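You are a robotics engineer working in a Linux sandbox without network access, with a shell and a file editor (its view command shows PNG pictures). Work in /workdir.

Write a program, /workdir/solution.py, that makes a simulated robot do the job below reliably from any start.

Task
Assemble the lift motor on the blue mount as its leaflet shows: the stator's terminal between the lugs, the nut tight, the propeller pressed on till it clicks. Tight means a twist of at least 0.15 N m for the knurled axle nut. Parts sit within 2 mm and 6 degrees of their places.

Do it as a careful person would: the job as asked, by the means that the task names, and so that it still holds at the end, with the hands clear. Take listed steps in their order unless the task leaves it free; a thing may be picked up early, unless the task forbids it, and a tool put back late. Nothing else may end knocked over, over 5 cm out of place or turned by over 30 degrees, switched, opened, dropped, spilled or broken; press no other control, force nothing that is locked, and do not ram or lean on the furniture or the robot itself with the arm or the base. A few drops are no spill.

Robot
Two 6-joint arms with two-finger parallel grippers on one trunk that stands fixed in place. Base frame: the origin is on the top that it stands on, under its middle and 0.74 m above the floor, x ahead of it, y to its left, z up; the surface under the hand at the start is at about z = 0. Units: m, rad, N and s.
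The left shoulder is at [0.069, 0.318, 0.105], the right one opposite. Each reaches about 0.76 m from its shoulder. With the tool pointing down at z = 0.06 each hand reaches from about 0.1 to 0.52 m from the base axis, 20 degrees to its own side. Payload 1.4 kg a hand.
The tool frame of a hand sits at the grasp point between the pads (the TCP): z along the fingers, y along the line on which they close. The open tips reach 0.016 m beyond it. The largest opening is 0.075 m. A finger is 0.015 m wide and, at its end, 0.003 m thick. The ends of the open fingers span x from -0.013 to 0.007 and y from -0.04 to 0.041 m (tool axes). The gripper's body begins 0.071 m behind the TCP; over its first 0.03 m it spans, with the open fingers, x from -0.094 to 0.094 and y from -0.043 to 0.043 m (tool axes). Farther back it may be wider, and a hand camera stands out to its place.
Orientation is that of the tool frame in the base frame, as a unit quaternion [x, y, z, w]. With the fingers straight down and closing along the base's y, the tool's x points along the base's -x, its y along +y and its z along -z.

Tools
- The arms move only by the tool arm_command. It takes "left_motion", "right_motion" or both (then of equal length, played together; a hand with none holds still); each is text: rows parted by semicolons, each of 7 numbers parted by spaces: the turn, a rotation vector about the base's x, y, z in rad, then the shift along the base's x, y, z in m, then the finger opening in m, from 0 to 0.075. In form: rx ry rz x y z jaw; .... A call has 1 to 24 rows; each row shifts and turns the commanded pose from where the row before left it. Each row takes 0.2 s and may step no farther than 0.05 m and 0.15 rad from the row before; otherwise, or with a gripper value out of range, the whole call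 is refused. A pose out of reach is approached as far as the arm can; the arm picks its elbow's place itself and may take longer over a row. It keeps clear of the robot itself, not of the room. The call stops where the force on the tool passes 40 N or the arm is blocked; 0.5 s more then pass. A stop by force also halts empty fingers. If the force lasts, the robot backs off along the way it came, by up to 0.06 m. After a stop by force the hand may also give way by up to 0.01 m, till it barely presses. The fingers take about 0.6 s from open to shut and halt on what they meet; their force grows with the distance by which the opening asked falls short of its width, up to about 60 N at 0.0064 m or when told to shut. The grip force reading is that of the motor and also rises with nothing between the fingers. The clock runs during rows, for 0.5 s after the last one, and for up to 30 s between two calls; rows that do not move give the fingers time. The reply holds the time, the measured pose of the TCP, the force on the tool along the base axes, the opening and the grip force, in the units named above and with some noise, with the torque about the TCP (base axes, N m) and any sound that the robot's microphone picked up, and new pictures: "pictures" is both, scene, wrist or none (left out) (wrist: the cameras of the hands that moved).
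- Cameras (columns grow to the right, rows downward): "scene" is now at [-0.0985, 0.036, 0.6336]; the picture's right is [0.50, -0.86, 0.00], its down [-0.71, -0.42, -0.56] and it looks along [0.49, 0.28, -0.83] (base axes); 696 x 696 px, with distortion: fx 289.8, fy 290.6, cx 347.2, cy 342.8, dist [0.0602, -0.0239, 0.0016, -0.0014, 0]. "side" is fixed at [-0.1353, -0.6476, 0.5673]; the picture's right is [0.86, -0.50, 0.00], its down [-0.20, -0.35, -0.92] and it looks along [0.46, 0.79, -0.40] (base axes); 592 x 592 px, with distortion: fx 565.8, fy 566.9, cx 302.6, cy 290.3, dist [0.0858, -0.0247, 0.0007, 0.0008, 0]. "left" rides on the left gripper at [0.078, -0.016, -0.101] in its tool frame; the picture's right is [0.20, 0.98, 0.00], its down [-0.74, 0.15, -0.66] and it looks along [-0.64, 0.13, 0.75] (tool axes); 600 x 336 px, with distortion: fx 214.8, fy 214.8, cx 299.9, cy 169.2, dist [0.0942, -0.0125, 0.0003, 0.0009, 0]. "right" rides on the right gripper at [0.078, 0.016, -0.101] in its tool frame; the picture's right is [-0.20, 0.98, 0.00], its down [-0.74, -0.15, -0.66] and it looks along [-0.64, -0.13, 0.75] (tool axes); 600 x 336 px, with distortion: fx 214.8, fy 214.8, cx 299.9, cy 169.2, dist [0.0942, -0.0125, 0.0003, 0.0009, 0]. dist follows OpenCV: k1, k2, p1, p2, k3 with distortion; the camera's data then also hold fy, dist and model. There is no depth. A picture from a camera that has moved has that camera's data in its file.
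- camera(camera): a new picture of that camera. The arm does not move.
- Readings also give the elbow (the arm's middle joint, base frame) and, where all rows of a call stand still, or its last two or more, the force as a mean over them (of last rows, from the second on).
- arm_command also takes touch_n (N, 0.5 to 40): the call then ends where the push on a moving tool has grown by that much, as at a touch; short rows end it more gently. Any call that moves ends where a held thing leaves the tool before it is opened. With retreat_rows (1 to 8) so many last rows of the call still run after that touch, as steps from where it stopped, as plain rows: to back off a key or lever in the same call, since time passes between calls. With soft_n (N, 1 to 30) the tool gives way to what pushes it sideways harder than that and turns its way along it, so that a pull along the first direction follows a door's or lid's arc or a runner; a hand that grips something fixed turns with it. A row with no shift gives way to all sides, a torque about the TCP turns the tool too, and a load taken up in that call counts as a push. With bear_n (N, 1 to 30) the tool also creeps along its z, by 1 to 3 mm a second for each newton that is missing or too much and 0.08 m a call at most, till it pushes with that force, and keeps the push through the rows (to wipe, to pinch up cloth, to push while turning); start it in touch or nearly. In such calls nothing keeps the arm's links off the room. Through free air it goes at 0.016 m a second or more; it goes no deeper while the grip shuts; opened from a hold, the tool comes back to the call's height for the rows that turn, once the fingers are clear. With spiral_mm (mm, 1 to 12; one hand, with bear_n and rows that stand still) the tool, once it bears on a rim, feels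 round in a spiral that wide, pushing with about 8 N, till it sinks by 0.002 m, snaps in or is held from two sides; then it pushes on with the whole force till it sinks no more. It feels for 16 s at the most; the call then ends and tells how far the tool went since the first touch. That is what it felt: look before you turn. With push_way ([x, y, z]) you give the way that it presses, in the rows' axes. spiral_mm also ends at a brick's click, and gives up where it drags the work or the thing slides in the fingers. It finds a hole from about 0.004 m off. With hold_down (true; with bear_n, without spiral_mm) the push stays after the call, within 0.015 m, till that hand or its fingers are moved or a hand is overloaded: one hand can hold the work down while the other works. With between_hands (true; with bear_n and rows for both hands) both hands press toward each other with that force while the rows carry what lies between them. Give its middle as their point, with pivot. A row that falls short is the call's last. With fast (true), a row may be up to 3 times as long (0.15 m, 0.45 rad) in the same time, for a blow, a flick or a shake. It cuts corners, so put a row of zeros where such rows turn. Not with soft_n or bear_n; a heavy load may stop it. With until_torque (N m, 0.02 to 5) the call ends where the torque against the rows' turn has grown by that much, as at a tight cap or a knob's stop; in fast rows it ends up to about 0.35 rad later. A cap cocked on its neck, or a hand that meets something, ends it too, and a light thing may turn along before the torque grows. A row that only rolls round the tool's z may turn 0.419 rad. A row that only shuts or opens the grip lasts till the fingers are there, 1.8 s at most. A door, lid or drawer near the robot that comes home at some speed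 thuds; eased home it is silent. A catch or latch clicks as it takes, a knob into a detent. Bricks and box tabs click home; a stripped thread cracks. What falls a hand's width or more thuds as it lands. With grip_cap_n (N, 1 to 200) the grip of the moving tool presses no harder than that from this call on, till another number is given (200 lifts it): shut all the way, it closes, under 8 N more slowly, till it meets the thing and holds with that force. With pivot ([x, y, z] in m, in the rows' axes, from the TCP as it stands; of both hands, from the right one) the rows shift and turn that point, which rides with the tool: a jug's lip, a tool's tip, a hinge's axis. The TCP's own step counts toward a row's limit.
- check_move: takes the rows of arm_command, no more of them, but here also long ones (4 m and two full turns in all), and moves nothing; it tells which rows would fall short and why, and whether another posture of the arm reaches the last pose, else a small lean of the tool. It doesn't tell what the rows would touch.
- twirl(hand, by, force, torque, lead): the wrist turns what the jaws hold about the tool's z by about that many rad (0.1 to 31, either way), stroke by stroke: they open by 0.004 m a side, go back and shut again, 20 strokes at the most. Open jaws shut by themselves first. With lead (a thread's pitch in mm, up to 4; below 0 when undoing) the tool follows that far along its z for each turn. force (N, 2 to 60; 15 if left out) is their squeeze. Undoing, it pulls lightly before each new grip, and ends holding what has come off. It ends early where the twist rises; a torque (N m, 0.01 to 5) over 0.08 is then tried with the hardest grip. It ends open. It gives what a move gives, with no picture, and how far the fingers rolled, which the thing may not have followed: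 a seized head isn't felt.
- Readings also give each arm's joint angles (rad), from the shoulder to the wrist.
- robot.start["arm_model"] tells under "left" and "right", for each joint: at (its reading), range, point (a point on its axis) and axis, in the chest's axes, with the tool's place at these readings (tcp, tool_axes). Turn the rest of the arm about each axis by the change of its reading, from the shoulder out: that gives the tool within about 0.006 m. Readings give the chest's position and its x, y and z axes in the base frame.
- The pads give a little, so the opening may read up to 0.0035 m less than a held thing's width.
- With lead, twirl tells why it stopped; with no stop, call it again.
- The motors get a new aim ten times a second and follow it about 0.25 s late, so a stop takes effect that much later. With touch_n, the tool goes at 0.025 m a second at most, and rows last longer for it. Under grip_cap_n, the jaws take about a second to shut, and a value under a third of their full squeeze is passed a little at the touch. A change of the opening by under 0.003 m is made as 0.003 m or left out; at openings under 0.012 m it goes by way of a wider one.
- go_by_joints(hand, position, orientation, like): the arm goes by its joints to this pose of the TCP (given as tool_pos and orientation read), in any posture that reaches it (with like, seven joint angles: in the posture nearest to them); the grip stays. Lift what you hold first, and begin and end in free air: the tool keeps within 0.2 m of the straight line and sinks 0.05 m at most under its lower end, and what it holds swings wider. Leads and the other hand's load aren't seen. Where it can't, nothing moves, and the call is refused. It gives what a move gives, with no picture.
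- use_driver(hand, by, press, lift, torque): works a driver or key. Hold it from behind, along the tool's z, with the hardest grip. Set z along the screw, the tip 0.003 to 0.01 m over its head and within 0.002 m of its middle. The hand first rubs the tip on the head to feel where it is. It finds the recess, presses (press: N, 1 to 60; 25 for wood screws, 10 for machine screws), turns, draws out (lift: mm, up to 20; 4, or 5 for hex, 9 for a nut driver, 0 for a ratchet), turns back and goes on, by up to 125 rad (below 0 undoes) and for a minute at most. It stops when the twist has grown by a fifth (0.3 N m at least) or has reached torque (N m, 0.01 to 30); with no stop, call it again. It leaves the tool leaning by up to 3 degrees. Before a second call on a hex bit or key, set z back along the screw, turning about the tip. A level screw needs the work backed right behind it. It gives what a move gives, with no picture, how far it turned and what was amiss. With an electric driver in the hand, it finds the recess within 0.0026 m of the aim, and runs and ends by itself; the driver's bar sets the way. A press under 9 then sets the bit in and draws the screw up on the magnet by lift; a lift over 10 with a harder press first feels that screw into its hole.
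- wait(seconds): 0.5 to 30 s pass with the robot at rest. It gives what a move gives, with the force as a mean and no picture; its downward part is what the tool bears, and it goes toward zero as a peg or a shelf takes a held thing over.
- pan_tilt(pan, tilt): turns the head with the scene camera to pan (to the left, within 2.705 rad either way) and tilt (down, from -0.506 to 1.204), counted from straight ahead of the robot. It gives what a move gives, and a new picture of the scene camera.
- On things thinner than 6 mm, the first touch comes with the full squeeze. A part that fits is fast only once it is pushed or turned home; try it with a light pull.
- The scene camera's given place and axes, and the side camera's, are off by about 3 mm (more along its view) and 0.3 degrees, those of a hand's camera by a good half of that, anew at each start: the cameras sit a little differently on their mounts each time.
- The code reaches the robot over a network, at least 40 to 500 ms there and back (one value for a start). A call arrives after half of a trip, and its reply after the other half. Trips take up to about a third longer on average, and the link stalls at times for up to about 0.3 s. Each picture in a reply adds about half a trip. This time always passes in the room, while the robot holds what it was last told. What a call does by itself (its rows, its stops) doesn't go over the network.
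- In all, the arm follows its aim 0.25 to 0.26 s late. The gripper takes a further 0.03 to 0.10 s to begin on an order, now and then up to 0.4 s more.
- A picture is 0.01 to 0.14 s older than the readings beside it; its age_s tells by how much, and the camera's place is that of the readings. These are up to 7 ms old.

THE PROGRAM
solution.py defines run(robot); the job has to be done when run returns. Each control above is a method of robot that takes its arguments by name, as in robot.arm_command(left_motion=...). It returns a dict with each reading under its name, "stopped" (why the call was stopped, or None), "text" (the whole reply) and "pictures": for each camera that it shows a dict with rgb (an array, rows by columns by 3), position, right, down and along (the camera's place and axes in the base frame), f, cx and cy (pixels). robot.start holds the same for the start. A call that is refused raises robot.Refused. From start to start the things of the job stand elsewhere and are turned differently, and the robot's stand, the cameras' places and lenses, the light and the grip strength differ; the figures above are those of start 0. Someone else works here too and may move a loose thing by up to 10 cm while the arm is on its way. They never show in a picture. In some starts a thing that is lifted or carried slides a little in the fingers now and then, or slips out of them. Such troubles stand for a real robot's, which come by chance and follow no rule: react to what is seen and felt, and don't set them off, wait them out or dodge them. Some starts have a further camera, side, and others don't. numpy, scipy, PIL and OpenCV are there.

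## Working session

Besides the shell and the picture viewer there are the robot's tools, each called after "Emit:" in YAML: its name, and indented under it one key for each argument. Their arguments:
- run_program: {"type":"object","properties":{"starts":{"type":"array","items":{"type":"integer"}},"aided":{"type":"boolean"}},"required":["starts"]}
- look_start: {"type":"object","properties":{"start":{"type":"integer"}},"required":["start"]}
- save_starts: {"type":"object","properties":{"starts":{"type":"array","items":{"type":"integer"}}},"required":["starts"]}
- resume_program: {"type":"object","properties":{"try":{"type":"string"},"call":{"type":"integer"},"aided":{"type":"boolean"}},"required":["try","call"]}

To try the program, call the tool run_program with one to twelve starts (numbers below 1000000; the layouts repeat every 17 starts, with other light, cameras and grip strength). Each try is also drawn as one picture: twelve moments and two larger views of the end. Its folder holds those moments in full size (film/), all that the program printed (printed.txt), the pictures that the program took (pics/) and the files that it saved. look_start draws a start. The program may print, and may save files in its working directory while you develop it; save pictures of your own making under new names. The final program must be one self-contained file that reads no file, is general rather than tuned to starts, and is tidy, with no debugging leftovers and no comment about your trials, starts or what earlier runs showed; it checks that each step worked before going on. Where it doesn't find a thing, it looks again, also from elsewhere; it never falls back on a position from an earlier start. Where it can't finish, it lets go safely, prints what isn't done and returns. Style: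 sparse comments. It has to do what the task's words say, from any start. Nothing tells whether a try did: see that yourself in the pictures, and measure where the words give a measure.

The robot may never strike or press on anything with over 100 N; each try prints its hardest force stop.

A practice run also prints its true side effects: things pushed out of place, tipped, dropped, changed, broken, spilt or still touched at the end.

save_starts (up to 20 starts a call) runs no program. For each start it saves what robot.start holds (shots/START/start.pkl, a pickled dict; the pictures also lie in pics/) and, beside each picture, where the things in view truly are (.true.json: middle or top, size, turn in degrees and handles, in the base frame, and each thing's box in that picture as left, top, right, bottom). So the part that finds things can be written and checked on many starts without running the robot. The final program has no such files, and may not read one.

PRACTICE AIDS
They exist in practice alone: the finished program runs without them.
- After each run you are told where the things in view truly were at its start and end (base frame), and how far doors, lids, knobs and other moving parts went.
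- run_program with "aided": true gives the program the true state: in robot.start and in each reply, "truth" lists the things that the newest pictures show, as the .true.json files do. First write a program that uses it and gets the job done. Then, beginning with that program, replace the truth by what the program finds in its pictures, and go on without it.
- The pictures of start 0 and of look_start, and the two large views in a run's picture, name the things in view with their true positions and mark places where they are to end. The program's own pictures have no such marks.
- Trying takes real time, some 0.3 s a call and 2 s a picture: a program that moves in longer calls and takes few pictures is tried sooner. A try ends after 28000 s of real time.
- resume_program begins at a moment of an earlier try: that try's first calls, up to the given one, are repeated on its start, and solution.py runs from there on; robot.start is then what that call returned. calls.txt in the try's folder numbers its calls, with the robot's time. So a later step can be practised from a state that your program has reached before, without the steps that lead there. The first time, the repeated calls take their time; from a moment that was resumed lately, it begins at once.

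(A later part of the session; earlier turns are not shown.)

View /workdir/pics/slips_a.png

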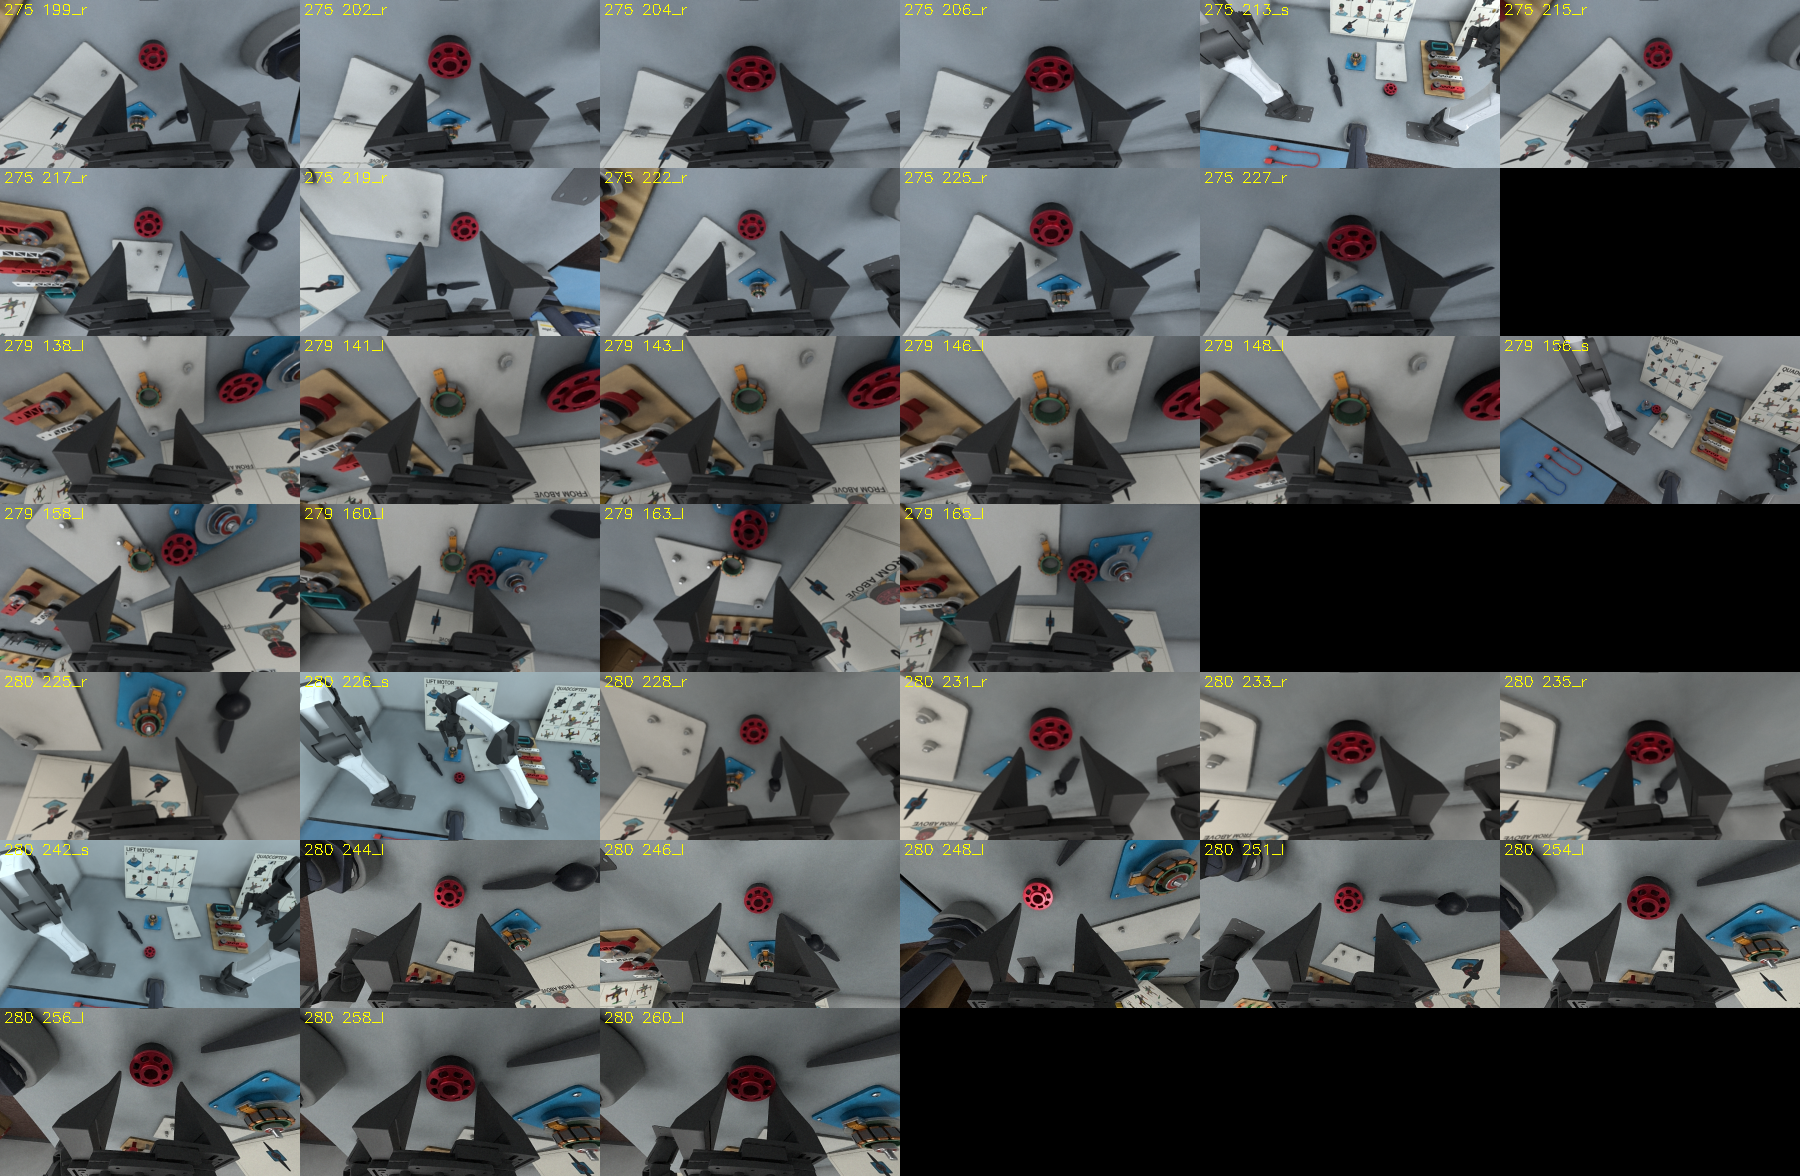

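View /workdir/pics/slips_b.png

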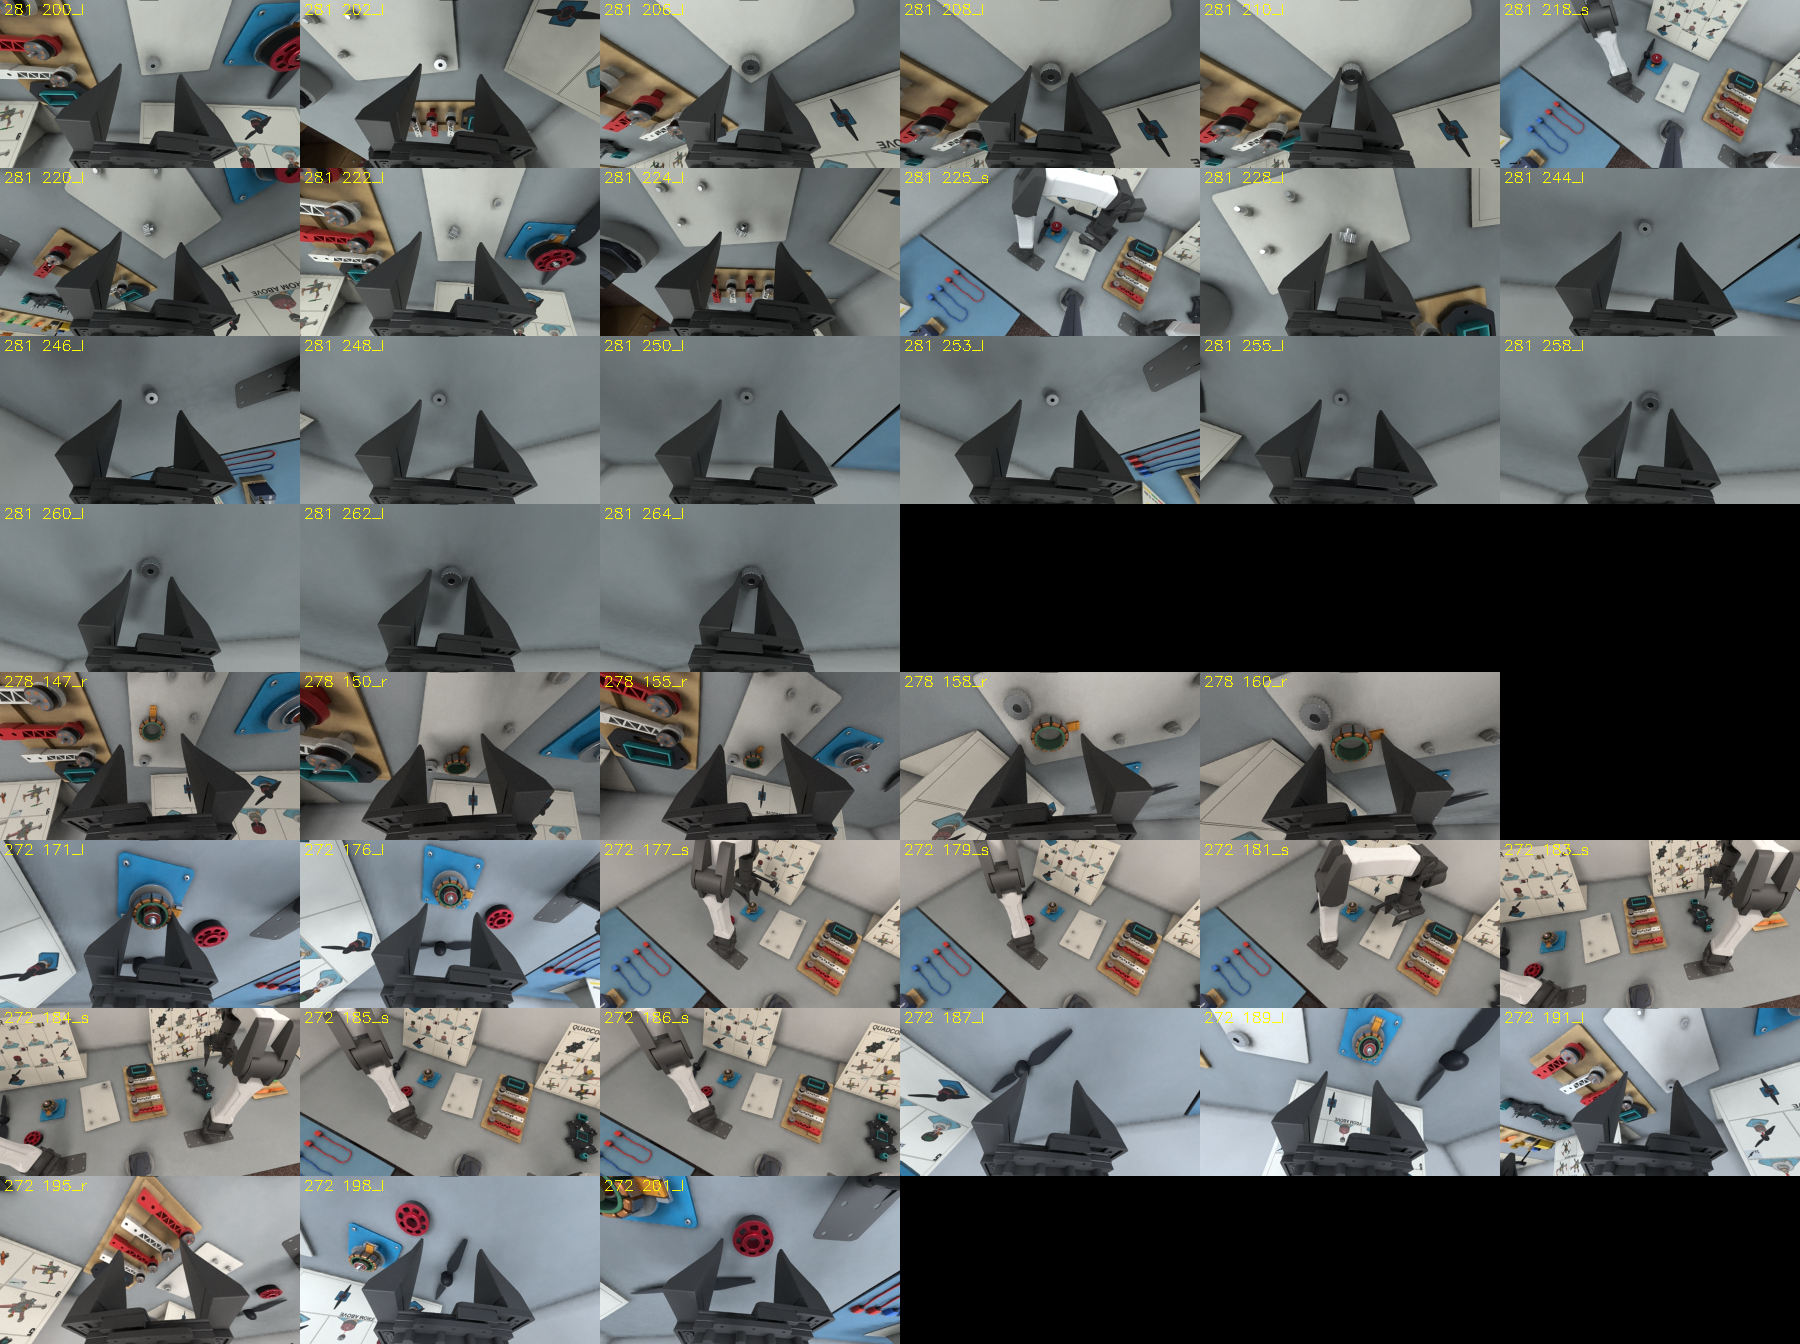

